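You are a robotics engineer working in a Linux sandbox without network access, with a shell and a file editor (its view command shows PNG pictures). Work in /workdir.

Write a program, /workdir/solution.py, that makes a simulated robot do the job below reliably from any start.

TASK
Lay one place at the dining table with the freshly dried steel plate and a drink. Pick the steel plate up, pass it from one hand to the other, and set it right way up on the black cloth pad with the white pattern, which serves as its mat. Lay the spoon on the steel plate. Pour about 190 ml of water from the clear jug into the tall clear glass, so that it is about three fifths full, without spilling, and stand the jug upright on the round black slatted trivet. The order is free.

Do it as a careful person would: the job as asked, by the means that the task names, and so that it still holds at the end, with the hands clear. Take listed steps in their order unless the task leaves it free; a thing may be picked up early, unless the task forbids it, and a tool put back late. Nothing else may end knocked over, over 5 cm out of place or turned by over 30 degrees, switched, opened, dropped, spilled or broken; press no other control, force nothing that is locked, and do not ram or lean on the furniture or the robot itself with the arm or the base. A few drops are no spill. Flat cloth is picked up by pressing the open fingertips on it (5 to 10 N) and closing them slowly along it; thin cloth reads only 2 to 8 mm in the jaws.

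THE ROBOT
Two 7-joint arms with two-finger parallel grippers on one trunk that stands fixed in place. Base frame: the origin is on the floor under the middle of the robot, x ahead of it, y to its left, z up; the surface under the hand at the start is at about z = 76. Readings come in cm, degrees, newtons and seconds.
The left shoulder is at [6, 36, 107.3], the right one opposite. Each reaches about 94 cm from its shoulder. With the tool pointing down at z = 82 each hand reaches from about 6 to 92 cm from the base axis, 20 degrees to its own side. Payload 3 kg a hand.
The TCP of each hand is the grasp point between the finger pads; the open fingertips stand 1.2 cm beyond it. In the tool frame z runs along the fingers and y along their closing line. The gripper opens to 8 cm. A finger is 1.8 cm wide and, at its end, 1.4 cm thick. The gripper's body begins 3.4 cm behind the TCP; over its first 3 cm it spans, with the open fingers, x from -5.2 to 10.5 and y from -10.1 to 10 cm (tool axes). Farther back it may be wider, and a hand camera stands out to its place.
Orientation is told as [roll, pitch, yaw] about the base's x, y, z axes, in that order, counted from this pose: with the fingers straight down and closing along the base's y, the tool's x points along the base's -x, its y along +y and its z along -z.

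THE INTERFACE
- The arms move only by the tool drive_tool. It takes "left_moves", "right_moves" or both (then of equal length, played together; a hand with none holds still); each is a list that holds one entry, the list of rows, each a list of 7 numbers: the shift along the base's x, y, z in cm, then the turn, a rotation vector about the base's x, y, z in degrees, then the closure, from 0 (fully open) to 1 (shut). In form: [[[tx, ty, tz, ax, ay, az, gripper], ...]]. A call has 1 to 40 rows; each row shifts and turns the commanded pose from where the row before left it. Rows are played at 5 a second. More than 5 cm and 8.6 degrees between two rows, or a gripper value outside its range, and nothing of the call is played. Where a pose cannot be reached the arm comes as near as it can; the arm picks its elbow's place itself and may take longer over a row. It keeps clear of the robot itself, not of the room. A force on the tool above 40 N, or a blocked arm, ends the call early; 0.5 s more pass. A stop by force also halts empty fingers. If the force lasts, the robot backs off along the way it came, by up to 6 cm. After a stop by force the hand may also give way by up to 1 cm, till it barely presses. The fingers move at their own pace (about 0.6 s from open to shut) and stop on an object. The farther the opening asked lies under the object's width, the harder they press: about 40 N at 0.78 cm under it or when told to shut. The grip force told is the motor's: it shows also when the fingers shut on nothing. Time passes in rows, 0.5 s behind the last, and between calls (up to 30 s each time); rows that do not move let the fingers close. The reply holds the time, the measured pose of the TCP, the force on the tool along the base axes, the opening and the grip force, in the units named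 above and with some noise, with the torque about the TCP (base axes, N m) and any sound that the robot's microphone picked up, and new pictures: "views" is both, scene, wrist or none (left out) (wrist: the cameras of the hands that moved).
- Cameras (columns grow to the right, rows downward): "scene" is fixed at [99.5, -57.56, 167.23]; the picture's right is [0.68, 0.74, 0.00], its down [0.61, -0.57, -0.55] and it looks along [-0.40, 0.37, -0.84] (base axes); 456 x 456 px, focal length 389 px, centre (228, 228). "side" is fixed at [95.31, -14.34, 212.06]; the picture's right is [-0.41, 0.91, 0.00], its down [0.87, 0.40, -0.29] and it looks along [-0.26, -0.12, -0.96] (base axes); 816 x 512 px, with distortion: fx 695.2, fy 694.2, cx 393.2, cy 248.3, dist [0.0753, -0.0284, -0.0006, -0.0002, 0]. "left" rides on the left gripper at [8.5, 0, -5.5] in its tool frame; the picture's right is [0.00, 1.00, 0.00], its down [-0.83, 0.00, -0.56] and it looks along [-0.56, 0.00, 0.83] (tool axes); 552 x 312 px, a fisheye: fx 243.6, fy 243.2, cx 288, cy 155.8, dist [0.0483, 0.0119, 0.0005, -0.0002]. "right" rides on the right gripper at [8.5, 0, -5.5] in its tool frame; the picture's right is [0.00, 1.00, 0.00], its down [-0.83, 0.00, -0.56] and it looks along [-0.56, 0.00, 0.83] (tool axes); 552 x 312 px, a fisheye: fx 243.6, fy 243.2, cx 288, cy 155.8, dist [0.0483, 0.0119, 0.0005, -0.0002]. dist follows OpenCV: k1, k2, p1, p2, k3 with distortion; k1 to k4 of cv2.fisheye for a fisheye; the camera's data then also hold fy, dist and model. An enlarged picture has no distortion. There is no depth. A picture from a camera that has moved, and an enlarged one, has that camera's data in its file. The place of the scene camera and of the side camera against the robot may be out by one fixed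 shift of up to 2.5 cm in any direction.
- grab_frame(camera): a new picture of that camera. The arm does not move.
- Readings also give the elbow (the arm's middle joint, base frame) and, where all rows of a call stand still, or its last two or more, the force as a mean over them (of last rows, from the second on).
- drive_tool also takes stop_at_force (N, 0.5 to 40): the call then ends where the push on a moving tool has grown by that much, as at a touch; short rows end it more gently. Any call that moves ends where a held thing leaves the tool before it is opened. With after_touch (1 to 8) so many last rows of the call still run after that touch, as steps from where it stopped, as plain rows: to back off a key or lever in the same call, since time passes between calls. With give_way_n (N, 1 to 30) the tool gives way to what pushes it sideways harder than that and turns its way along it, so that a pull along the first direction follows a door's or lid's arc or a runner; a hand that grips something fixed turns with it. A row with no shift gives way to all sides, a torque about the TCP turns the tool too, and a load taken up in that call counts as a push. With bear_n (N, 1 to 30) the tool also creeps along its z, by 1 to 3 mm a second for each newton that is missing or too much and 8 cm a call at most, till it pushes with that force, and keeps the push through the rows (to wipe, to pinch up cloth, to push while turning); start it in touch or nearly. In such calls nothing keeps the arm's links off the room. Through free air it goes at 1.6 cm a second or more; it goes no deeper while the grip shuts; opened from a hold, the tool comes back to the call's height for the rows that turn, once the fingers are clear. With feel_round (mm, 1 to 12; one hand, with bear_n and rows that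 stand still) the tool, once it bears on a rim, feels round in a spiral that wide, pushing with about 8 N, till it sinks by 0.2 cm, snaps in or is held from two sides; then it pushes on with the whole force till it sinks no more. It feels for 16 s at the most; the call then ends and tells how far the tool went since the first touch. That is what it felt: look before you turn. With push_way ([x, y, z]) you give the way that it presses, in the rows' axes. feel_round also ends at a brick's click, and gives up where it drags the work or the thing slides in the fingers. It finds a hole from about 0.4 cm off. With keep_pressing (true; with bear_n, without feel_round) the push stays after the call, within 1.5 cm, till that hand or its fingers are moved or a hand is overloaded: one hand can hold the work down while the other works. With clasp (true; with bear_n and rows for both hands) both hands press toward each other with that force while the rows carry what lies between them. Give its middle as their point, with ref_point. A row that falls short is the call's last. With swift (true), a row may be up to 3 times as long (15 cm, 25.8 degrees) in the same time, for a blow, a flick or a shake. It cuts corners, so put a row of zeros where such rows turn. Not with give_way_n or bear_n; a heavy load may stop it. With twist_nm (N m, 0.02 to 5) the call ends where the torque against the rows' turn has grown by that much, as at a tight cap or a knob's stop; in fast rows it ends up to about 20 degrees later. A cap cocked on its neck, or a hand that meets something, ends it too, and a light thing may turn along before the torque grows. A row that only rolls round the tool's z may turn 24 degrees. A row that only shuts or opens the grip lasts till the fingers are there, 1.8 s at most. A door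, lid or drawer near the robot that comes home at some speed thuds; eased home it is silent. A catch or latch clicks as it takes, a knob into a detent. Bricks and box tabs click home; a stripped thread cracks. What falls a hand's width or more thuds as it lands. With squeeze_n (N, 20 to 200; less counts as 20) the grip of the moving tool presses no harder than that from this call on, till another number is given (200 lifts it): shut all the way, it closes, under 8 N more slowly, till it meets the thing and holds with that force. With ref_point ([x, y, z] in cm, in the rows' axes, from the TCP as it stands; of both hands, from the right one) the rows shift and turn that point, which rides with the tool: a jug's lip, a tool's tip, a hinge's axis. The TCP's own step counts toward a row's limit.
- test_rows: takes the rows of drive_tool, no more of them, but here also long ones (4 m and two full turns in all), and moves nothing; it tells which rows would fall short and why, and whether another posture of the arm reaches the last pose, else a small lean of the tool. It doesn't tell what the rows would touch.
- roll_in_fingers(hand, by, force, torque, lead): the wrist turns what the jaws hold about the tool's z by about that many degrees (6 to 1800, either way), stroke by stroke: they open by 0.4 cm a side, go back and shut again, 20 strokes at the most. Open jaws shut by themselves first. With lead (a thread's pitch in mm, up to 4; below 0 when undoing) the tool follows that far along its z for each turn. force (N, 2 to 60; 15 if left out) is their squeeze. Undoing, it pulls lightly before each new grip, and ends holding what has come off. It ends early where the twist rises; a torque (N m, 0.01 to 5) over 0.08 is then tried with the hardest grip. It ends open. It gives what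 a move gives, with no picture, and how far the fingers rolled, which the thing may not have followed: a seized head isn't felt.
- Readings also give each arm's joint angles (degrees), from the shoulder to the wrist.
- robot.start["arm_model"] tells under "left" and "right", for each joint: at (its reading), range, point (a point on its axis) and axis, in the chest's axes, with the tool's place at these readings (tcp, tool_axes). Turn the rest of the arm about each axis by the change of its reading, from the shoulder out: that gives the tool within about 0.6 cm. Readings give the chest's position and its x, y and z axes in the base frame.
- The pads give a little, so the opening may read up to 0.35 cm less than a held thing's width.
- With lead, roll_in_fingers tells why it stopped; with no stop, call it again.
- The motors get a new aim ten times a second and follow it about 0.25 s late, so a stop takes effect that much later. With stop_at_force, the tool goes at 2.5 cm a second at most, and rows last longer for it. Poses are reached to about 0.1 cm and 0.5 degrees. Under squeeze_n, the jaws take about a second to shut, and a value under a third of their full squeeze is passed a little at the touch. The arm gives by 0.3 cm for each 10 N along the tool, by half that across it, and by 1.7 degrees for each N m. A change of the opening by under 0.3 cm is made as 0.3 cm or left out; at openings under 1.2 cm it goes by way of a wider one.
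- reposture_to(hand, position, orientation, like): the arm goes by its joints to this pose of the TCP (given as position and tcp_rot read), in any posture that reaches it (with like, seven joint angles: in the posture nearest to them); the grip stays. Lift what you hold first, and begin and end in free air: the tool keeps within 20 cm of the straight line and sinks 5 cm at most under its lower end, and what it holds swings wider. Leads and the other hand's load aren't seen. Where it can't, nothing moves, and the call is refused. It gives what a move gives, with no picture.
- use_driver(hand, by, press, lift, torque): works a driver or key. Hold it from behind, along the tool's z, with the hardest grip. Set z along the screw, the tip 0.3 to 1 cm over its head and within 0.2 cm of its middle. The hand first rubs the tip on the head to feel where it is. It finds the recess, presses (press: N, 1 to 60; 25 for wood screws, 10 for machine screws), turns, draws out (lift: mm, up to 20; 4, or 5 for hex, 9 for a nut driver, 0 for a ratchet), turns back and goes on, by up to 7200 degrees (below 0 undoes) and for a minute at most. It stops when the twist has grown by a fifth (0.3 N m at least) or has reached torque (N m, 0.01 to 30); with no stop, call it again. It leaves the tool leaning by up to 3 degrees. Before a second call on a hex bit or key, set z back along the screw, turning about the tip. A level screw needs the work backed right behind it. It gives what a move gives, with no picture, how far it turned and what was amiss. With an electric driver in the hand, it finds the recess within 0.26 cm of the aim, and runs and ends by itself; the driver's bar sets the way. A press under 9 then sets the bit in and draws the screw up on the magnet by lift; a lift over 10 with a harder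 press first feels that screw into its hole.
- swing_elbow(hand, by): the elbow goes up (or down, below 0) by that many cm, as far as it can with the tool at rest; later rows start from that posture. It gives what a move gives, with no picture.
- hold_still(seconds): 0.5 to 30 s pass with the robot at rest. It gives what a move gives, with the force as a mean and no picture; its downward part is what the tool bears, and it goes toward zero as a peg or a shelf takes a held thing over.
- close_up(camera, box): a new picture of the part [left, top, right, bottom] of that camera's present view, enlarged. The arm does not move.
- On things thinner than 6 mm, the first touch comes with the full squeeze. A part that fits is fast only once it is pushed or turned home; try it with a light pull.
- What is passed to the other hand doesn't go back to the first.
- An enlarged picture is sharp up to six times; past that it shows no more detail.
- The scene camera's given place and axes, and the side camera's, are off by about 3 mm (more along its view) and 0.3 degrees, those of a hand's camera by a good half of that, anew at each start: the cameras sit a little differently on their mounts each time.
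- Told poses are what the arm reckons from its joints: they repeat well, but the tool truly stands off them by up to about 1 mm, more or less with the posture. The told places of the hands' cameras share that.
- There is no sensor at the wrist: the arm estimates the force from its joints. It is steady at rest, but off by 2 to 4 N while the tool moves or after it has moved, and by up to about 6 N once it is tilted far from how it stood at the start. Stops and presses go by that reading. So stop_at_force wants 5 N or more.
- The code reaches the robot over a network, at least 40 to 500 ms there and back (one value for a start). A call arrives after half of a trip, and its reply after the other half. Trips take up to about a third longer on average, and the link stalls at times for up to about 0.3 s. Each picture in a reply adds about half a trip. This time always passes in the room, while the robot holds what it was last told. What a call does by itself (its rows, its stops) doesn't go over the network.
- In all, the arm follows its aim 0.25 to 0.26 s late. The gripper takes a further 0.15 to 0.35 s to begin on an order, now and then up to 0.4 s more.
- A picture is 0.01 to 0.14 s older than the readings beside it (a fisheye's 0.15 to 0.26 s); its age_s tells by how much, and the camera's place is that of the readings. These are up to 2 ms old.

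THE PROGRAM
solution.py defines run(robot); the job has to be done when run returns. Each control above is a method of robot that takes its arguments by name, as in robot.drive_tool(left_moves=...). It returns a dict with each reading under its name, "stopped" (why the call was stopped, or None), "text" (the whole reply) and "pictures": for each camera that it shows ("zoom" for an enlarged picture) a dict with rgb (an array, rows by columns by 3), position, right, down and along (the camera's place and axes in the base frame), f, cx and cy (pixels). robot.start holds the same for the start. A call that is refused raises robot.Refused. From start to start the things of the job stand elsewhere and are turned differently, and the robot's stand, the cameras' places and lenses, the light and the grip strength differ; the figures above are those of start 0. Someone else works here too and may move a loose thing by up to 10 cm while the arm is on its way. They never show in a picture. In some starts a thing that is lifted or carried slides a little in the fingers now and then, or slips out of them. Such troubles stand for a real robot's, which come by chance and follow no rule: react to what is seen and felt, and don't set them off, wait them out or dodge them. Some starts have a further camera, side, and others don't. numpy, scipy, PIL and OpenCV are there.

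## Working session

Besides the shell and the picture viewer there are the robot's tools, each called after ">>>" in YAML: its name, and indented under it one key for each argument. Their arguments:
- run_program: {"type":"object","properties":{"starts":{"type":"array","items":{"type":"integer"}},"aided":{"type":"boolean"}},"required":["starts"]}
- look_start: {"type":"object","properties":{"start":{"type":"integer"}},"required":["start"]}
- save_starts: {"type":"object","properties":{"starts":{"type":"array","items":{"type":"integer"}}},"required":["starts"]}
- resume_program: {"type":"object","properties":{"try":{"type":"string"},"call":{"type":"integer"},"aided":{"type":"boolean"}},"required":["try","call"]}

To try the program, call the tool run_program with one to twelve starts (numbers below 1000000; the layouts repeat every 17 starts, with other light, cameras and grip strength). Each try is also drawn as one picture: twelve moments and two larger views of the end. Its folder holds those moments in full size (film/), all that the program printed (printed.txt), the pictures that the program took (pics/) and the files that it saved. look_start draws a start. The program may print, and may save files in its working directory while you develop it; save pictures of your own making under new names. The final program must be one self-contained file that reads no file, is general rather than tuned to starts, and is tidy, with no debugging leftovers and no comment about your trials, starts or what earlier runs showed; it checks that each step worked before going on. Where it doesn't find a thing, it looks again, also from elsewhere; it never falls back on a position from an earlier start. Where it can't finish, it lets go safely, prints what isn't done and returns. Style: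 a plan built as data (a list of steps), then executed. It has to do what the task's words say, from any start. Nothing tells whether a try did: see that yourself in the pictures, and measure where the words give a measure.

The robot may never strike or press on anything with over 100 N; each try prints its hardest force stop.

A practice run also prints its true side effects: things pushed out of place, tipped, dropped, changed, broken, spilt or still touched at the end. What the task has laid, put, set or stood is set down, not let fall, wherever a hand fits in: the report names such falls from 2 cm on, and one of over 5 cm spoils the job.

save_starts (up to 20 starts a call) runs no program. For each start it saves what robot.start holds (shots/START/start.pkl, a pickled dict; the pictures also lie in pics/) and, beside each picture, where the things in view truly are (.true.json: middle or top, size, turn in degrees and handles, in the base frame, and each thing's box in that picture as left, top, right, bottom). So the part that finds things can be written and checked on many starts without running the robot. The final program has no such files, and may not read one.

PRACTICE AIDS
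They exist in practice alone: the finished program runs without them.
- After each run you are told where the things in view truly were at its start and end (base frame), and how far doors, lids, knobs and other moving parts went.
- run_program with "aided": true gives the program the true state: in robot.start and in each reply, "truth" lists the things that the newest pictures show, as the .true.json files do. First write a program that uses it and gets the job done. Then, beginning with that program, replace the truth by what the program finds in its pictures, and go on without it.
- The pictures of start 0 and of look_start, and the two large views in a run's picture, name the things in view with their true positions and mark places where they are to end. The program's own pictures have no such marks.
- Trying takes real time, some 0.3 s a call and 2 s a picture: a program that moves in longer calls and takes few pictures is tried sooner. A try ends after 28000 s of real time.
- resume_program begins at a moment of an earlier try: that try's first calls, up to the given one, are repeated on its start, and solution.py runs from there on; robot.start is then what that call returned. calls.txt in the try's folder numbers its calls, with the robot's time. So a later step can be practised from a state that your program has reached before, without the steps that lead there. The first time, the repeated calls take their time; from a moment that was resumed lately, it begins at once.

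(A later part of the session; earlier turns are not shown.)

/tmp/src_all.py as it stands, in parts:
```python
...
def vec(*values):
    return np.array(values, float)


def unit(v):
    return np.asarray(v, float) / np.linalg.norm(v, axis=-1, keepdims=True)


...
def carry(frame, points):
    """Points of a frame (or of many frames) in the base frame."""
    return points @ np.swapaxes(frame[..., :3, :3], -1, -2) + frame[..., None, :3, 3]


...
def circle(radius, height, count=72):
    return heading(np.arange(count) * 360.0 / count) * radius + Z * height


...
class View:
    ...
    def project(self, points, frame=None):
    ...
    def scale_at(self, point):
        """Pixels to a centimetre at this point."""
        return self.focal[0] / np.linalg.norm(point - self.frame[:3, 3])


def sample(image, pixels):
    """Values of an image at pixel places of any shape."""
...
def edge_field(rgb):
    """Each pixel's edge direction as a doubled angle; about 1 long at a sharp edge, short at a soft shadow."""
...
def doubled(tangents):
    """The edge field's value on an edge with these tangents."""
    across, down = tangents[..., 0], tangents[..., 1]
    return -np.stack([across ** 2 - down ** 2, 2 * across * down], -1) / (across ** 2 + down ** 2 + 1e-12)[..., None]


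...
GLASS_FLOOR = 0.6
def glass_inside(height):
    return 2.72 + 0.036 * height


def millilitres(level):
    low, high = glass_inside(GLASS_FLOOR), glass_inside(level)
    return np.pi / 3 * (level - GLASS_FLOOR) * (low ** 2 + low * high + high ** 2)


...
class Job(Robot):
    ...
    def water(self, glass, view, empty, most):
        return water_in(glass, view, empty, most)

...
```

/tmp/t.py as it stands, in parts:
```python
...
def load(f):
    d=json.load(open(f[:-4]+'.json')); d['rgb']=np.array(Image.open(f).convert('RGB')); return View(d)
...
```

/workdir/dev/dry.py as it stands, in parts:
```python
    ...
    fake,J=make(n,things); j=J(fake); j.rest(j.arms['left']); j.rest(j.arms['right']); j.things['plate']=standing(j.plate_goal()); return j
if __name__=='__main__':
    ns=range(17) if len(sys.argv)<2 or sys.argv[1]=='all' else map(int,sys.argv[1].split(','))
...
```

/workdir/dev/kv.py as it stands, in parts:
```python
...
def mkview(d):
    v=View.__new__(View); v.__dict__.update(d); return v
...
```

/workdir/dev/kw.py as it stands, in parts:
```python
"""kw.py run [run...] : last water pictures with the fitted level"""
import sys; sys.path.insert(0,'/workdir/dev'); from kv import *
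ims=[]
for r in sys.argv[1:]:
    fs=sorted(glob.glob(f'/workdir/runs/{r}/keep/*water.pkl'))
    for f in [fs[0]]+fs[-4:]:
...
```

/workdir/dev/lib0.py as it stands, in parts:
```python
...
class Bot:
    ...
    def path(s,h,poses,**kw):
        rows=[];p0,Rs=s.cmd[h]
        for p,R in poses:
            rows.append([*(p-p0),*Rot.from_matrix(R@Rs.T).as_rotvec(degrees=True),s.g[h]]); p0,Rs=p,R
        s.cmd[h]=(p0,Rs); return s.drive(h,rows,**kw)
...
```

View /tmp/v/a.png

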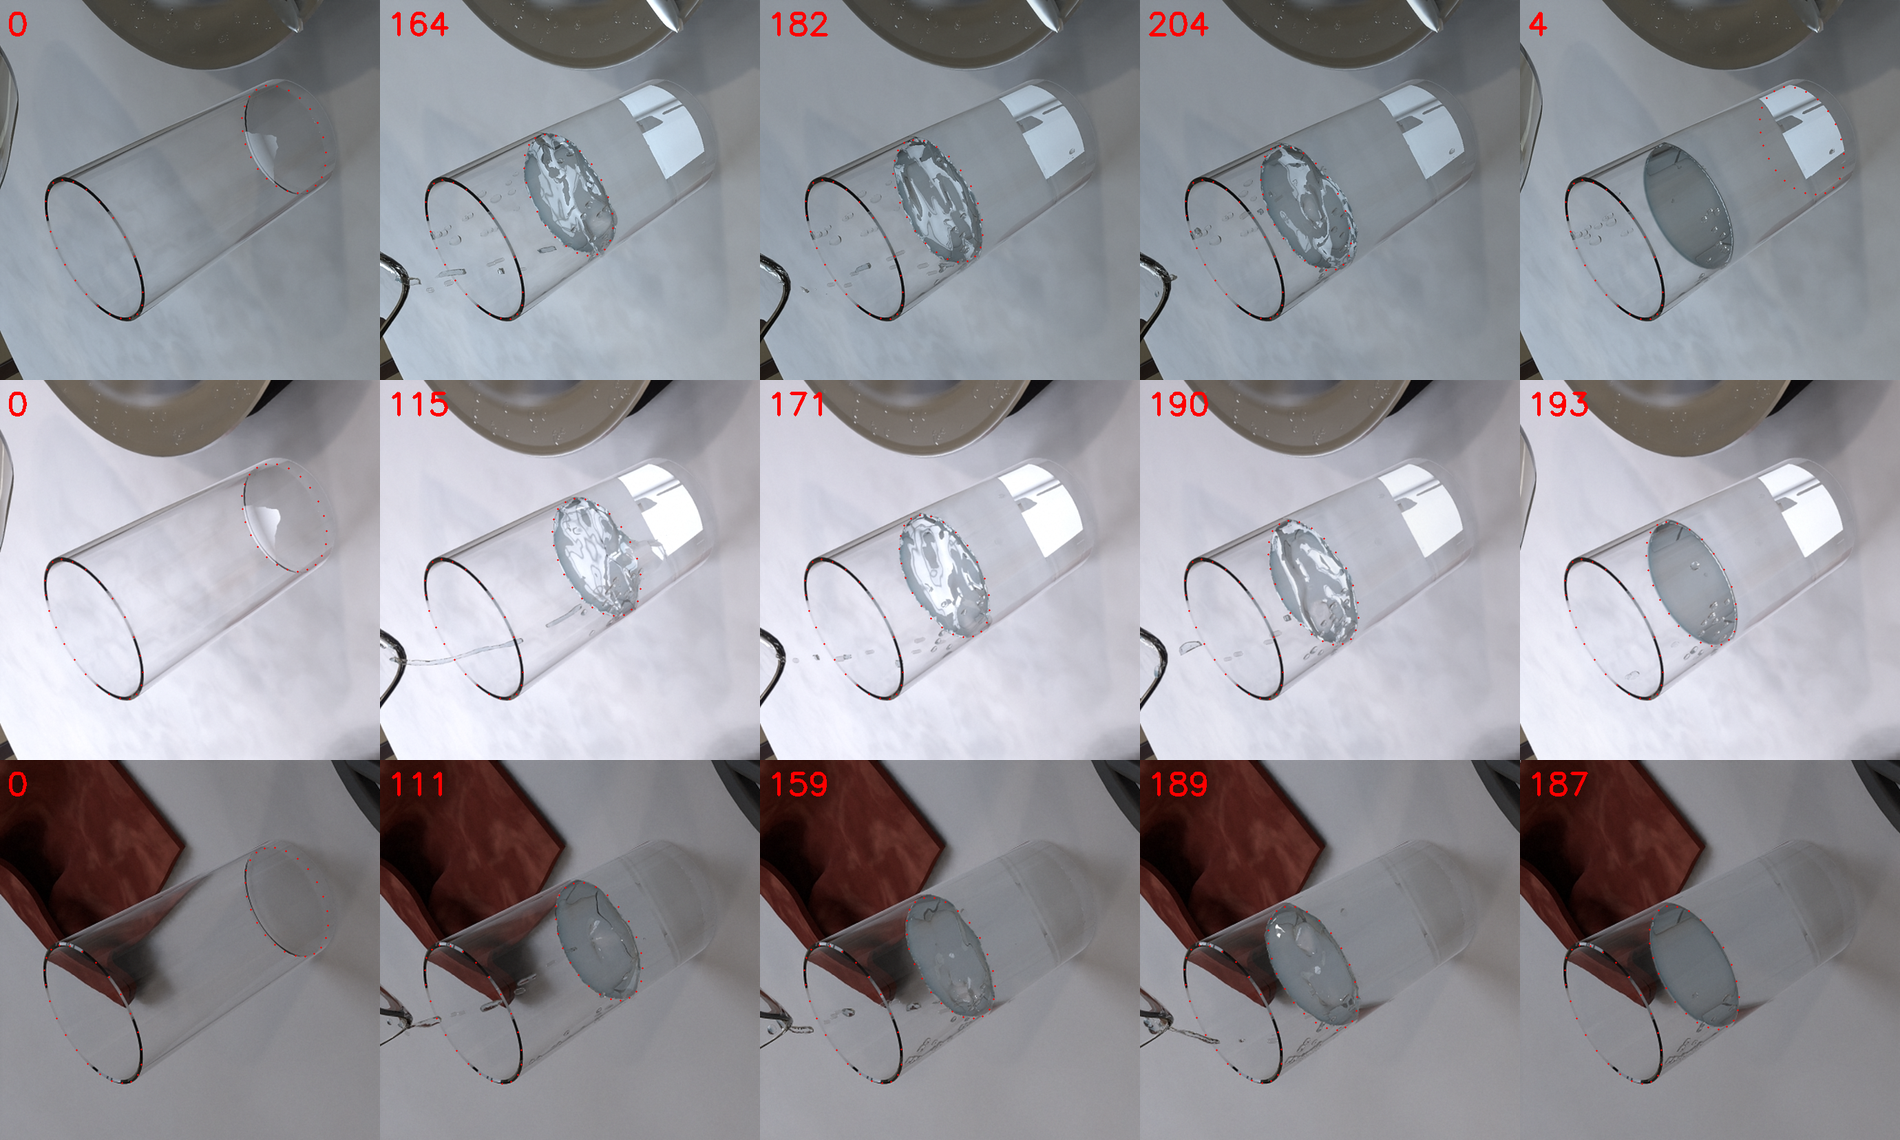

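```bash
cd /workdir && cat > dev/t_water.py <<'EOF'
import sys; sys.path.insert(0,'/workdir/dev'); from kv import *
np.set_printoptions(suppress=True,precision=2,linewidth=220)
def curves(glass,view,empty):
    def logs(p):
        rgb=np.log(cv2.GaussianBlur(p.rgb.astype(np.float32),(0,0),1.2)+15); return rgb-np.median(rgb,(0,1))
    ch=logs(view)-logs(empty); ch-=np.median(ch,(0,1)); blue=(ch[...,2]+ch[...,1])/2-ch[...,0]; dark=-ch.mean(2)
    levels=np.arange(GLASS_FLOOR,12.2,.04)[:,None,None]
    edge=view.project(carry(glass,circle(1.,0.,60)*glass_inside(levels)+Z*levels))
    tang=np.roll(edge,-1,1)-np.roll(edge,1,1)
    out=unit(tang)[...,::-1]*vec(1,-1); out*=np.sign((out*(edge-edge.mean(1,keepdims=True))).sum(-1,keepdims=True)); sc=view.scale_at(glass[:3,3]+Z*6); out*=sc
    def st(im,c): return np.clip(sum(sample(im,edge-r*out)-sample(im,edge+r*out) for r in (.1,.2,.35))/3,-c,c)
    b=st(blue,.08).mean(1)/.08; d=st(np.abs(dark),.15).mean(1)/.15
    def em(p): return (sample(cv2.GaussianBlur(edge_field(p.rgb),(0,0),.07*sc),edge)*doubled(tang)).sum(-1)
    e=(em(view)-em(empty)).mean(1)
    return millilitres(levels[:,0,0]),b,d,e
if __name__=='__main__':
  for r in sorted(glob.glob('/workdir/runs/02[5-9]*')):
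    fs=sorted(glob.glob(r+'/keep/*water.pkl'))
    if not fs: continue
    print(r[-12:])
    for f in fs[-8:]:
        g,v,e=pickle.load(open(f,'rb'))[:3]; ml,*cs=curves(g,mkview(v),mkview(e)); cs.append((cs[0]+cs[1]+2*cs[2])/3); o=''
        for c in cs:
            i=c.argmax(); o+='  | %3.0f %.2f/%.2f'%(ml[i],c[i],c[np.abs(ml-ml[i])>25].max())
        print(o)
EOF
python dev/t_water.py
```

```text
s/025_start2
  | 315 0.09/0.03  |   4 0.17/0.03  |   0 0.08/0.03  |   0 0.09/0.03
  | 315 0.09/0.04  |   4 0.16/0.03  |   0 0.08/0.03  |   0 0.09/0.04
  | 315 0.06/0.04  |   4 0.17/0.04  |   0 0.06/0.04  |   0 0.08/0.02
  |  53 0.49/0.08  |  56 0.77/0.17  |  52 0.23/0.09  |  54 0.56/0.12
  | 116 0.60/0.09  | 115 0.95/0.14  | 115 0.34/0.05  | 115 0.74/0.07
  | 163 0.55/0.08  | 163 0.84/0.20  | 160 0.28/0.07  | 161 0.63/0.05
  | 188 0.39/0.09  | 187 0.87/0.23  | 184 0.33/0.06  | 185 0.62/0.06
  | 184 0.68/0.10  | 182 1.00/0.16  | 183 0.39/0.06  | 183 0.81/0.06
s/025_start3
  |   0 0.08/0.03  |   0 0.50/0.09  |   0 0.06/0.05  |   0 0.24/0.05
  |   0 0.10/0.03  |   0 0.54/0.16  |   0 0.08/0.04  |   0 0.27/0.08
  |   0 0.12/0.02  |   0 0.75/0.09  |   2 0.08/0.05  |   1 0.34/0.06
  |  52 0.59/0.11  |   0 0.51/0.45  |  50 0.23/0.13  |  53 0.47/0.29
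  | 121 0.57/0.11  | 120 0.76/0.59  | 120 0.25/0.08  | 120 0.60/0.23
  | 165 0.51/0.10  | 165 0.94/0.63  | 164 0.24/0.09  | 164 0.64/0.26
  | 187 0.52/0.10  | 185 0.98/0.63  | 187 0.30/0.07  | 187 0.70/0.26
  | 184 0.61/0.12  | 180 1.00/0.59  | 182 0.40/0.08  | 183 0.79/0.26
s/025_start5
  |  90 0.03/0.03  | 171 0.04/0.04  | 292 0.01/0.01  | 283 0.03/0.01
  | 279 0.14/0.03  | 311 0.02/0.01  |  61 0.02/0.02  | 281 0.05/0.01
  | 281 0.04/0.03  | 172 0.04/0.04  |  63 0.01/0.01  | 283 0.03/0.02
  |  44 0.48/0.13  |  44 0.63/0.30  |  44 0.28/0.07  |  44 0.56/0.14
  | 105 0.52/0.08  | 105 0.89/0.48  | 106 0.22/0.08  | 105 0.62/0.15
  | 165 0.47/0.09  | 166 0.88/0.67  | 163 0.32/0.09  | 164 0.65/0.18
  | 188 0.51/0.06  | 187 0.90/0.69  | 187 0.27/0.05  | 187 0.64/0.18
  | 187 0.63/0.09  | 184 0.99/0.70  | 184 0.47/0.07  | 185 0.84/0.18
/026_start10
  |   1 0.29/0.08  |   3 0.56/0.07  |   1 0.06/0.03  |   2 0.32/0.06
  |   2 0.40/0.07  |   0 0.78/0.10  |   2 0.08/0.06  |   1 0.44/0.08
  |  48 0.46/0.28  |   0 0.61/0.19  |  48 0.23/0.08  |  47 0.36/0.33
  | 115 0.70/0.22  | 114 0.71/0.55  | 113 0.22/0.09  | 114 0.61/0.29
  | 164 0.52/0.26  | 163 0.85/0.60  | 163 0.25/0.08  | 163 0.62/0.31
  | 183 0.50/0.26  | 184 0.84/0.60  | 183 0.19/0.07  | 183 0.58/0.31
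  | 203 0.43/0.26  | 204 0.85/0.60  | 204 0.26/0.05  | 204 0.60/0.31
  | 201 0.35/0.30  | 198 1.00/0.73  | 199 0.39/0.06  | 200 0.71/0.36
s/026_start4
  |   0 0.05/0.05  |   1 0.52/0.18  |   6 0.08/0.01  |   4 0.23/0.05
  |   4 0.11/0.04  |   1 0.59/0.11  |   6 0.11/0.01  |   6 0.30/0.02
  |   0 0.06/0.04  |   0 0.65/0.08  |   6 0.14/0.01  |   5 0.31/0.02
  |  54 0.57/0.09  |   3 0.57/0.28  |  58 0.14/0.11  |  51 0.35/0.25
  | 115 0.59/0.08  | 117 0.74/0.51  | 114 0.20/0.07  | 115 0.57/0.19
  | 171 0.54/0.09  | 171 0.90/0.56  | 172 0.25/0.07  | 171 0.64/0.22
  | 190 0.44/0.08  | 191 0.87/0.56  | 190 0.24/0.07  | 190 0.59/0.24
  | 193 0.49/0.10  | 192 1.00/0.62  | 192 0.41/0.07  | 192 0.77/0.27
s/026_start6
  | 295 0.02/0.02  |   3 0.05/0.05  |  19 0.02/0.01  |  52 0.02/0.01
  |  14 0.02/0.01  |  47 0.05/0.03  |  16 0.02/0.01  |  54 0.02/0.01
  |  40 0.05/0.05  |  23 0.18/0.05  |  34 0.08/0.03  |  23 0.09/0.02
  |  57 0.36/0.13  |  61 0.66/0.53  |  59 0.23/0.06  |  59 0.48/0.19
  | 123 0.54/0.12  | 121 0.88/0.63  | 124 0.18/0.04  | 123 0.59/0.13
  | 166 0.51/0.12  | 165 0.84/0.65  | 163 0.17/0.05  | 165 0.55/0.14
  | 185 0.58/0.11  | 184 0.93/0.64  | 187 0.20/0.03  | 185 0.64/0.14
  | 184 0.70/0.12  | 184 0.74/0.66  | 183 0.44/0.05  | 184 0.77/0.13
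s/026_start7
  | 150 0.07/0.07  | 161 0.02/0.02  | 198 0.02/0.01  | 154 0.03/0.02
  | 305 0.06/0.06  | 147 0.02/0.02  | 294 0.01/0.01  | 297 0.03/0.03
  | 298 0.06/0.06  | 161 0.04/0.02  | 200 0.01/0.01  | 298 0.03/0.02
  |  48 0.61/0.08  |  48 0.89/0.30  |  48 0.33/0.13  |  48 0.72/0.15
  | 111 0.57/0.09  | 114 0.87/0.21  | 112 0.31/0.07  | 112 0.69/0.07
  | 159 0.62/0.14  | 161 0.75/0.24  | 159 0.26/0.06  | 159 0.63/0.05
  | 188 0.61/0.17  | 189 0.70/0.24  | 190 0.28/0.04  | 189 0.62/0.09
  | 187 0.79/0.14  | 190 0.73/0.23  | 187 0.40/0.05  | 187 0.76/0.11
s/026_start8
  | 299 0.03/0.03  | 308 0.15/0.06  |   2 0.04/0.02  |   2 0.05/0.04
  | 315 0.03/0.03  | 309 0.16/0.05  |   2 0.04/0.02  |   2 0.05/0.04
  |  33 0.34/0.06  |  32 0.64/0.36  |  32 0.15/0.03  |  32 0.42/0.08
  |  90 0.52/0.14  |  91 0.79/0.54  |  90 0.16/0.04  |  91 0.54/0.16
  | 147 0.49/0.08  | 145 0.76/0.63  | 144 0.17/0.07  | 145 0.53/0.18
  | 180 0.46/0.08  | 180 0.68/0.63  | 180 0.19/0.07  | 180 0.51/0.18
  | 189 0.51/0.08  | 188 0.73/0.63  | 189 0.20/0.06  | 189 0.54/0.18
  | 188 0.57/0.08  |   2 0.65/0.55  | 187 0.39/0.06  | 187 0.63/0.19
```

```bash
cd /workdir && wc -l src/*.py && cat src/a_base.py src/b_arm.py
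```

```text
  166 src/a_base.py
  299 src/b_arm.py
  236 src/c_see.py
  324 src/d_job.py
  480 src/e_steps.py
 1505 total
"""Lay one place at the table: the plate on its mat, the spoon on the plate,
water in the glass and the jug on the trivet.

Lengths are in cm, angles in degrees, poses are 4 x 4 matrices in the base frame.
The job is the list PLAN at the end of the file; run() executes it.
"""
import warnings
from collections import Counter, namedtuple

import cv2
import numpy as np
from scipy import ndimage
from scipy.spatial.distance import cdist
from scipy.spatial.transform import Rotation

TABLE = 76.0
X, Y, Z = np.eye(3)


class Trouble(Exception):
    """A step did not work out; the plan decides where to go on."""


# ------------------------------------------------------------------ geometry

def vec(*values):
    return np.array(values, float)


def unit(v):
    return np.asarray(v, float) / np.linalg.norm(v, axis=-1, keepdims=True)


def sin(angle):
    return np.sin(np.radians(angle))


def cos(angle):
    return np.cos(np.radians(angle))


def heading(angle):
    """Level unit vector(s) at this angle from the base's x."""
    return np.stack([cos(angle), sin(angle), np.zeros(np.shape(angle))], -1)


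def bearing(v):
    return np.degrees(np.arctan2(v[1], v[0]))


def wrap(angle):
    return (angle + 180.0) % 360.0 - 180.0


def gap(a, b):
    """Level distance between two points."""
    return float(np.hypot(a[0] - b[0], a[1] - b[1]))


def turn(rotvec):
    return Rotation.from_rotvec(rotvec, degrees=True).as_matrix()


def turn_between(start, end):
    return Rotation.from_matrix(end[..., :3, :3] @ np.swapaxes(start[..., :3, :3], -1, -2)).as_rotvec(degrees=True)


def pose(position=(0, 0, 0), axes=np.eye(3)):
    shape = np.broadcast_shapes(np.shape(position)[:-1], np.shape(axes)[:-2])
    result = np.tile(np.eye(4), shape + (1, 1))
    result[..., :3, :3], result[..., :3, 3] = axes, position
    return result


def aimed(position, z, x):
    """Pose whose z is given and whose x is as near to the given one as can be."""
    z = unit(z)
    x = unit(x - np.dot(x, z) * z)
    return pose(position, np.c_[x, np.cross(z, x), z])


def standing(position, yaw=0.0):
    return pose(position, turn(Z * yaw))


def shifted(start, shift):
    return pose(start[:3, 3] + shift, start[:3, :3])


def backed(start, distance):
    return shifted(start, -distance * start[:3, 2])


def at_height(start, z):
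    return shifted(start, Z * (z - start[2, 3]))


def carry(frame, points):
    """Points of a frame (or of many frames) in the base frame."""
    return points @ np.swapaxes(frame[..., :3, :3], -1, -2) + frame[..., None, :3, 3]


def inverse(frame):
    return np.linalg.inv(frame)


def between(start, end, share):
    position = start[..., :3, 3] + share * (end[..., :3, 3] - start[..., :3, 3])
    return pose(position, turn(share * turn_between(start, end)) @ start[..., :3, :3])


def steps_between(start, end, length, angle):
    shift = np.linalg.norm(end[..., :3, 3] - start[..., :3, 3], axis=-1).max()
    swing = np.linalg.norm(turn_between(start, end), axis=-1).max()
    return int(max(1, np.ceil(shift / length - 1e-6), np.ceil(swing / angle - 1e-6)))


def circle(radius, height, count=72):
    return heading(np.arange(count) * 360.0 / count) * radius + Z * height


# ------------------------------------------------------------------- cameras

class View:
    """A picture with the camera that took it."""

    def __init__(self, data):
        self.rgb = data['rgb']
        self.frame = pose(data['position'], np.c_[data['right'], data['down'], data['along']])
        self.focal = vec(data['f'], data.get('fy') or data['f'])
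        self.centre = vec(data['cx'], data['cy'])
        self.fisheye = data.get('model') == 'fisheye'
        self.dist = np.r_[data['dist'] if data.get('model') else [], np.zeros(5)]
        self.size = vec(*self.rgb.shape[1::-1])

    def project(self, points, frame=None):
        frame = self.frame if frame is None else frame
        local = (np.asarray(points) - frame[:3, 3]) @ frame[:3, :3]
        side, depth, k = local[..., :2], local[..., 2:], self.dist
        if self.fisheye:
            radius = np.linalg.norm(side, axis=-1, keepdims=True) + 1e-9
            angle = np.arctan2(radius, depth)
            flat = side / radius * angle * np.polyval([k[3], k[2], k[1], k[0], 1], np.minimum(angle, 1.6) ** 2)
        else:
            flat = side / np.maximum(depth, 1e-3)
            if k.any():
                flat = flat * np.polyval([k[4], k[1], k[0], 1], np.minimum((flat ** 2).sum(-1, keepdims=True), 1.5))
        return flat * self.focal + self.centre

    def shows(self, pixels, border=2):
        return ((pixels > border) & (pixels < self.size - border)).all(-1)

    def scale_at(self, point):
        """Pixels to a centimetre at this point."""
        return self.focal[0] / np.linalg.norm(point - self.frame[:3, 3])


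def sample(image, pixels):
    """Values of an image at pixel places of any shape."""
    flat = np.clip(pixels.reshape(-1, 2) - 0.5, -9, 9999).astype(np.float32)
    count = len(flat)
    flat = np.vstack([flat, np.zeros((-count % 1024, 2), np.float32)]).reshape(-1, 1024, 2)
    values = cv2.remap(image, flat, None, cv2.INTER_LINEAR, borderMode=cv2.BORDER_CONSTANT)
    return values.reshape((-1,) + image.shape[2:])[:count].reshape(pixels.shape[:-1] + image.shape[2:])


# ---------------------------------------------------------------------- arms

FINGERS_DOWN = np.diag([-1.0, 1.0, -1.0])
SIGHT = vec(-sin(24), 0, cos(24))      # middle of the hand camera's free view, tool axes
HIGH = 113.0                           # the TCP travels at this height or above
# Turned in farther than this, a shoulder's bulge swings out; on the left a chair stands there.
SHOULDER_TURN = {'left': 32.0, 'right': 110.0}
LOWEST_ELBOW = {'left': 112.0, 'right': 102.0}

# The hand and the wrist as balls (x, y, z, radius) in the tool frame.
HAND = np.array([(x, y, z, 1.3) for x in (-1, 1) for y in (-9, -4.5, 0, 4.5, 9) for z in (-4.6, -9.5)]
                + [(0, y, z, 1.3) for y in (-4.8, 4.8) for z in (0, -2.3)]
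                + [(-4.0, 0, -6.5, 2.3), (5.0, 0, -8.0, 2.2), (9.1, 0, -6.8, 2.8), (0, -6.4, -12.8, 3.0), (0, 6.4, -12.8, 3.0),
                   (0, 0, -13.5, 4.7), (0, 0, -18.0, 4.9), (0, 0, -22.0, 5.2), (0, 0, -25.0, 5.0)])
# The forearm as balls about the wrist's centre: y along the wrist's hinge, z along the forearm. It has a bracket on one side.
FOREARM = np.array([(0, -0.5, 0, 5.6), (0, 4.0, 0, 5.6), (0, 8.2, 0, 5.5), (0, 9.0, -5.0, 4.4), (0, 8.5, -9.5, 4.1), (0, 7.5, -14.0, 4.2),
                    (0, 4.5, -18.5, 5.5), (0, 0.5, -21.5, 6.2), (0, 0, -27.0, 6.2), (0, 0, -33.0, 7.0)])
NOTHING = np.zeros((0, 4))


class Arm:
    """One arm: its kinematics, and its moves with the commanded pose kept in step."""

    def __init__(self, link, side):
        self.link, self.side = link, side
        start = link.reply
        model = start['arm_model'][side]
        chest = pose(start['chest position'], np.array(start['chest axes'], float).T)
        self.zero = np.radians(model['at'])
        self.low, self.high = np.radians(model['range']).T
        self.low[0], self.high[0] = np.radians([-110.0, SHOULDER_TURN[side]])
        self.points = carry(chest, np.array(model['point'], float))
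        self.axes = unit(model['axis']) @ chest[:3, :3].T
        self.skews = np.array([np.cross(np.eye(3), axis) for axis in self.axes])
        self.tool = chest @ pose(model['tcp'], Rotation.from_matrix(np.array(model['tool_axes']).T).as_matrix())
        self.shoulder = self.points[0]
        self.camera = View(start['pictures'][side])
        self.mount = inverse(self.measured) @ self.camera.frame
        self.aim = self.measured
        self.closure = float(np.clip(1 - self.width / 8.0, 0, 1))

    # readings

    @property
    def measured(self):
        reply = self.link.reply
        axes = Rotation.from_euler('xyz', reply[self.side + '_tcp_rot'], degrees=True).as_matrix() @ FINGERS_DOWN
        return pose(reply[self.side + '_position'], axes)

    @property
    def joints(self):
        return np.radians(self.link.reply[self.side + '_joint angles'])

    @property
    def width(self):
        return self.link.reply[self.side + '_gripper_width']

    @property
    def force(self):
        reply = self.link.reply
        return np.array(reply.get(self.side + '_mean force') or reply[self.side + '_contact_force'], float)

    # kinematics, for many postures at once

    def forward(self, joints):
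        count = len(joints)
        axes, shift = np.tile(np.eye(3), (count, 1, 1)), np.zeros((count, 3))
        points, lines = np.empty((count, 7, 3)), np.empty((count, 7, 3))
        for j, skew in enumerate(self.skews):
            points[:, j], lines[:, j] = axes @ self.points[j] + shift, axes @ self.axes[j]
            angle = (joints[:, j] - self.zero[j])[:, None, None]
            axes = axes @ (np.eye(3) + np.sin(angle) * skew + (1 - np.cos(angle)) * (skew @ skew))
            shift = points[:, j] - axes @ self.points[j]
        return pose(shift, axes) @ self.tool, points, lines

    def forearm(self, points, lines):
        """Balls from the wrist to the elbow; the left arm is the right one's mirror image."""
        along, hinge = (1 if self.side == 'right' else -1) * lines[:, 4:6].transpose(1, 0, 2)
        frames = pose(points[:, 4], np.stack([np.cross(hinge, along), hinge, along], -1))
        return np.concatenate([placed(frames, FOREARM), np.c_[points[:, 3], np.full(len(points), 9.0)][:, None]], 1)

    def solve(self, joints, goals, rounds, centring=0.0):
        """Damped least squares; gives the joints, the miss in cm and the forearm's balls."""
        for done in range(rounds + 1):
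            tool, points, lines = self.forward(joints)
            error = np.c_[(goals[..., :3, 3] - tool[:, :3, 3]) / 30, np.radians(turn_between(tool, goals))]
            miss = np.linalg.norm(error, axis=1)
            if done == rounds:
                return joints, miss * 30, self.forearm(points, lines)
            transposed = np.concatenate([np.cross(lines, tool[:, None, :3, 3] - points) / 30, lines], 2)
            jacobian = transposed.transpose(0, 2, 1)
            undo = transposed @ np.linalg.inv(jacobian @ transposed + 1e-3 * np.eye(6))
            step = (undo @ (error * np.minimum(1, 0.5 / (miss + 1e-9))[:, None])[..., None])[..., 0]
            if centring and done < rounds - 3:
                pull = -centring * ((2 * joints - self.low - self.high) / (self.high - self.low)) ** 3
                step += pull - (undo @ jacobian @ pull[..., None])[..., 0]
            joints = joints + np.clip(step, -0.4, 0.4)
            if centring:
                joints = np.clip(joints, self.low, self.high)

    def slack(self, joints):
        """Degrees to the nearest joint stop; a stretched elbow counts as one."""
        to_stop = np.degrees(np.minimum(joints - self.low, self.high - joints).min(-1))
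        return np.minimum(to_stop, np.degrees(joints[..., 3]) - 30)

    def postures(self, goals, start, alike):
        """A few different postures for each goal, all of them alike to the start or not: (goal numbers, joints)."""
        if alike:
            seeds = start + np.radians([(swivel, 0, -swivel, 0, 0, 0, 0) for swivel in (0, -25, 25, -50, 50)])
        else:
            seeds = np.vstack([start, np.radians([(q1, 25, -q1 / 2, 100, q5, q6, q7) for q1 in (-50, 20) for q7 in (-130, 40)
                                                  for q5, q6 in ((0, 70), (-100, 40), (100, 40))])])
        joints, miss, balls = self.solve(np.tile(seeds, (len(goals), 1)), np.repeat(goals, len(seeds), 0), 35, 0.1 if alike else 0.3)
        good = (miss < 0.2) & (balls[:, -1, 2] > LOWEST_ELBOW[self.side]) & (np.abs(joints[:, 2]) < 2.1)
        merit = np.minimum(self.slack(joints), 35) - 2 * np.abs(joints - start).sum(1)
        keep, apart = (5, 0.15) if alike else (4 if len(goals) < 100 else 2, 0.5)
        chosen = []
        for first in range(0, len(joints), len(seeds)):
            kept = []
            for i in sorted(range(first, first + len(seeds)), key=lambda n: -merit[n]):
                if good[i] and len(kept) < keep and all(np.abs(joints[i] - joints[k]).max() > apart for k in kept):
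                    kept.append(i)
            chosen += kept
        chosen = np.array(chosen, int)
        return chosen // len(seeds), joints[chosen]

    def track(self, joints, routes):
        """Follow routes (route, key, 4, 4) from the given postures as the robot would, without moving.

        Gives the joints at each key, the poses and the forearm on the way, and the least slack.
        """
        joints, miss, balls = self.solve(joints, routes[:, 0], 2)
        at_keys, poses, links = [joints], [routes[:, 0]], [balls]
        slack = np.maximum(self.slack(joints), 5)
        for key in range(1, routes.shape[1]):
            count = steps_between(routes[:, key - 1], routes[:, key], 3.0, 8.0)
            for n in range(count):
                poses.append(between(routes[:, key - 1], routes[:, key], (n + 1) / count))
                joints, miss, balls = self.solve(joints, poses[-1], 3)
                slack = np.minimum(slack + (99 if len(poses) == 2 else 0), self.slack(joints) - 20 * np.maximum(miss - 0.2, 0))
                links.append(balls)
            at_keys.append(joints)
        return np.stack(at_keys, 1), np.stack(poses, 1), np.stack(links, 1), slack

    def swing(self, joints):
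        """The poses and the forearm on the way to each of these postures, going by the joints."""
        way = self.joints + np.linspace(0.1, 1, 10)[:, None] * (joints - self.joints)[:, None]
        poses, points, lines = self.forward(way.reshape(-1, 7))
        return poses.reshape(len(joints), -1, 4, 4), self.forearm(points, lines).reshape(len(joints), 10, -1, 4)

    def guide(self, start, joints, count):
        """Ways to each of these postures on which the tool goes straight, in `count` short swings.

        Gives the joints, the poses and the forearm after each swing, and the least slack.
        """
        shares = np.linspace(0, 1, count + 1)[1:]
        ends = self.forward(np.vstack([start, joints]))[0]
        poses = np.stack([between(ends[:1], ends[1:], share) for share in shares], 1)
        way = start + shares[:, None] * (joints - start)[:, None]
        way, miss, balls = self.solve(way.reshape(-1, 7), poses.reshape(-1, 4, 4), 12, 0.1)
        slack = (self.slack(way) - 20 * np.maximum(miss - 0.2, 0)).reshape(-1, count).min(1)
        way = way.reshape(-1, count, 7)
        jump = np.abs(np.diff(way, axis=1, prepend=np.tile(start, (len(way), 1, 1)))).max((1, 2))
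        return way, poses, balls.reshape(len(way), count, -1, 4), np.where(jump < 4.5 / count, slack, -1)

    def body(self, joints, load=NOTHING):
        """The hand, its load and the forearm in each of these postures, as balls in the base frame."""
        tools, points, lines = self.forward(joints)
        return np.concatenate([placed(tools, np.vstack([HAND, load])), self.forearm(points, lines)], 1)

    def balls(self):
        return self.body(self.joints[None])[0]

    # moves

    def play(self, poses, **options):
        """Drive through the poses, a row each. Gives the reason where it was cut short."""
        for first in range(0, len(poses), 40):
            rows = self.rows(poses[first:first + 40])
            reply = self.link.call('drive_tool', **{self.side + '_moves': [rows]}, **options)
            self.aim = poses[first:first + 40][-1]
            reason = reply['stopped'] or next((sign for sign in ('out of reach', 'leant on') if sign in reply['text']), None)
            if reason:
                self.aim = self.measured
                return reason
        return None

    def rows(self, poses):
        return [[*map(float, end[:3, 3] - start[:3, 3]), *map(float, turn_between(start, end)), self.closure]
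                for start, end in zip([self.aim] + list(poses), poses)]

    def move(self, *keys, speed=3.0, spin=6.0, eased=False, **options):
        """Go through the keys in straight lines, by at most `speed` cm and `spin` degrees a row."""
        poses = []
        for start, end in zip((self.aim,) + keys, keys):
            count = steps_between(start, end, speed, spin)
            shares = np.linspace(0, 1, count + 1)[1:]
            if eased:
                shares = 0.5 - 0.5 * np.cos(np.linspace(0, np.pi, int(count * 1.6) + 3)[1:])
            poses += [between(start, end, share) for share in shares]
        return self.play(poses, **options)

    def go(self, *keys, **options):
        """A move that has to arrive."""
        reason = self.move(*keys, **options)
        if reason:
            raise Trouble(f'the {self.side} hand was stopped: {reason.strip()}')

    def reaches(self, *keys):
        text = self.link.robot.test_rows(**{self.side + '_moves': [self.rows(keys)]})['text']
        return 'fall short' not in text

    def grip(self, closure, squeeze=200):
        self.closure = float(closure)
        self.play([self.aim] * 4, squeeze_n=squeeze)
        return self.width

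    def swing_to(self, goal, joints, exact=True):
        """Go by the joints; False where the robot refuses."""
        with warnings.catch_warnings():
            warnings.simplefilter('ignore')
            angles = Rotation.from_matrix(goal[:3, :3] @ FINGERS_DOWN).as_euler('xyz', degrees=True)
        try:
            self.link.call('reposture_to', hand=self.side, position=goal[:3, 3].tolist(),
                           orientation=angles.tolist(), like=np.degrees(joints).tolist())
        except self.link.robot.Refused:
            return False
        self.aim = self.measured
        return not self.link.reply['stopped'] and not (exact and self.move(goal))

    def guide_to(self, goal, joints):
        """Go straight to a pose and arrive in this posture."""
        count = max(steps_between(self.aim, goal, 5.0, 10.0), int(np.abs(joints - self.joints).max() / 0.25) + 1)
        way, poses, _, _ = self.guide(self.joints, joints[None], count)
        for stop, posture in zip(poses[0], way[0]):
            if not self.swing_to(stop, posture, exact=False):
                raise Trouble(f'the {self.side} hand did not get through')
        self.go(goal)

    def looking(self, target, azimuth, slant, distance, roll=0.0):
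        """Tool pose from which the camera looks at the target along that way."""
        sight = heading(azimuth) * sin(slant) - Z * cos(slant)
        back = turn(sight * roll) @ (-heading(azimuth) * cos(slant) - Z * sin(slant))
        return aimed(target - distance * sight, sight, back) @ inverse(aimed(self.mount[:3, 3], SIGHT, X))


def placed(frames, balls):
    centres = carry(frames, balls[:, :3])
    return np.concatenate([centres, np.broadcast_to(balls[:, 3:], centres.shape[:-1] + (1,))], -1)


def room_to_posts(balls, posts):
    """Least distance of each route's balls from upright cylinders (x, y, radius, top)."""
    room = np.full(len(balls), 99.0)
    for x, y, radius, top in posts:
        out = np.hypot(balls[..., 0] - x, balls[..., 1] - y) - radius
        over = balls[..., 2] - top
        distance = np.hypot(np.maximum(out, 0), np.maximum(over, 0)) + np.minimum(np.maximum(out, over), 0)
        room = np.minimum(room, (distance - balls[..., 3]).reshape(len(balls), -1).min(1))
    return room


def room_to_heaps(balls, heaps):
    """The same for a grid of distances, with 1 cm cells, over the map of the table."""
    cells = balls[..., :3].reshape(-1, 3) - (MAP_X.min(), MAP_Y.min(), TABLE)
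    distance = ndimage.map_coordinates(heaps, cells.T, order=1, cval=99.0)
    return (distance.reshape(len(balls), -1) - balls[..., 3].reshape(len(balls), -1)).min(1)


def room_to_balls(balls, others):
    if not len(others):
        return np.full(len(balls), 99.0)
    flat = balls.reshape(-1, 4)
    room = np.full(len(flat), 99.0)
    for radius in np.unique(others[:, 3]):
        room = np.minimum(room, cdist(others[others[:, 3] == radius, :3], flat[:, :3]).min(0) - radius)
    return (room - flat[:, 3]).reshape(len(balls), -1).min(1)


class Link:
    """The connection to the robot; keeps the newest readings."""

    def __init__(self, robot):
        self.robot, self.reply = robot, robot.start

    def call(self, tool, **arguments):
        self.reply = getattr(self.robot, tool)(**arguments)
        return self.reply

    def wait(self, seconds=0.5):
        self.call('hold_still', seconds=seconds)

    def picture(self, camera):
        return View(self.robot.grab_frame(camera=camera)['pictures'][camera])

    def close_up(self, camera, box):
        return View(self.robot.close_up(camera=camera, box=[int(edge) for edge in box])['pictures']['zoom'])
```

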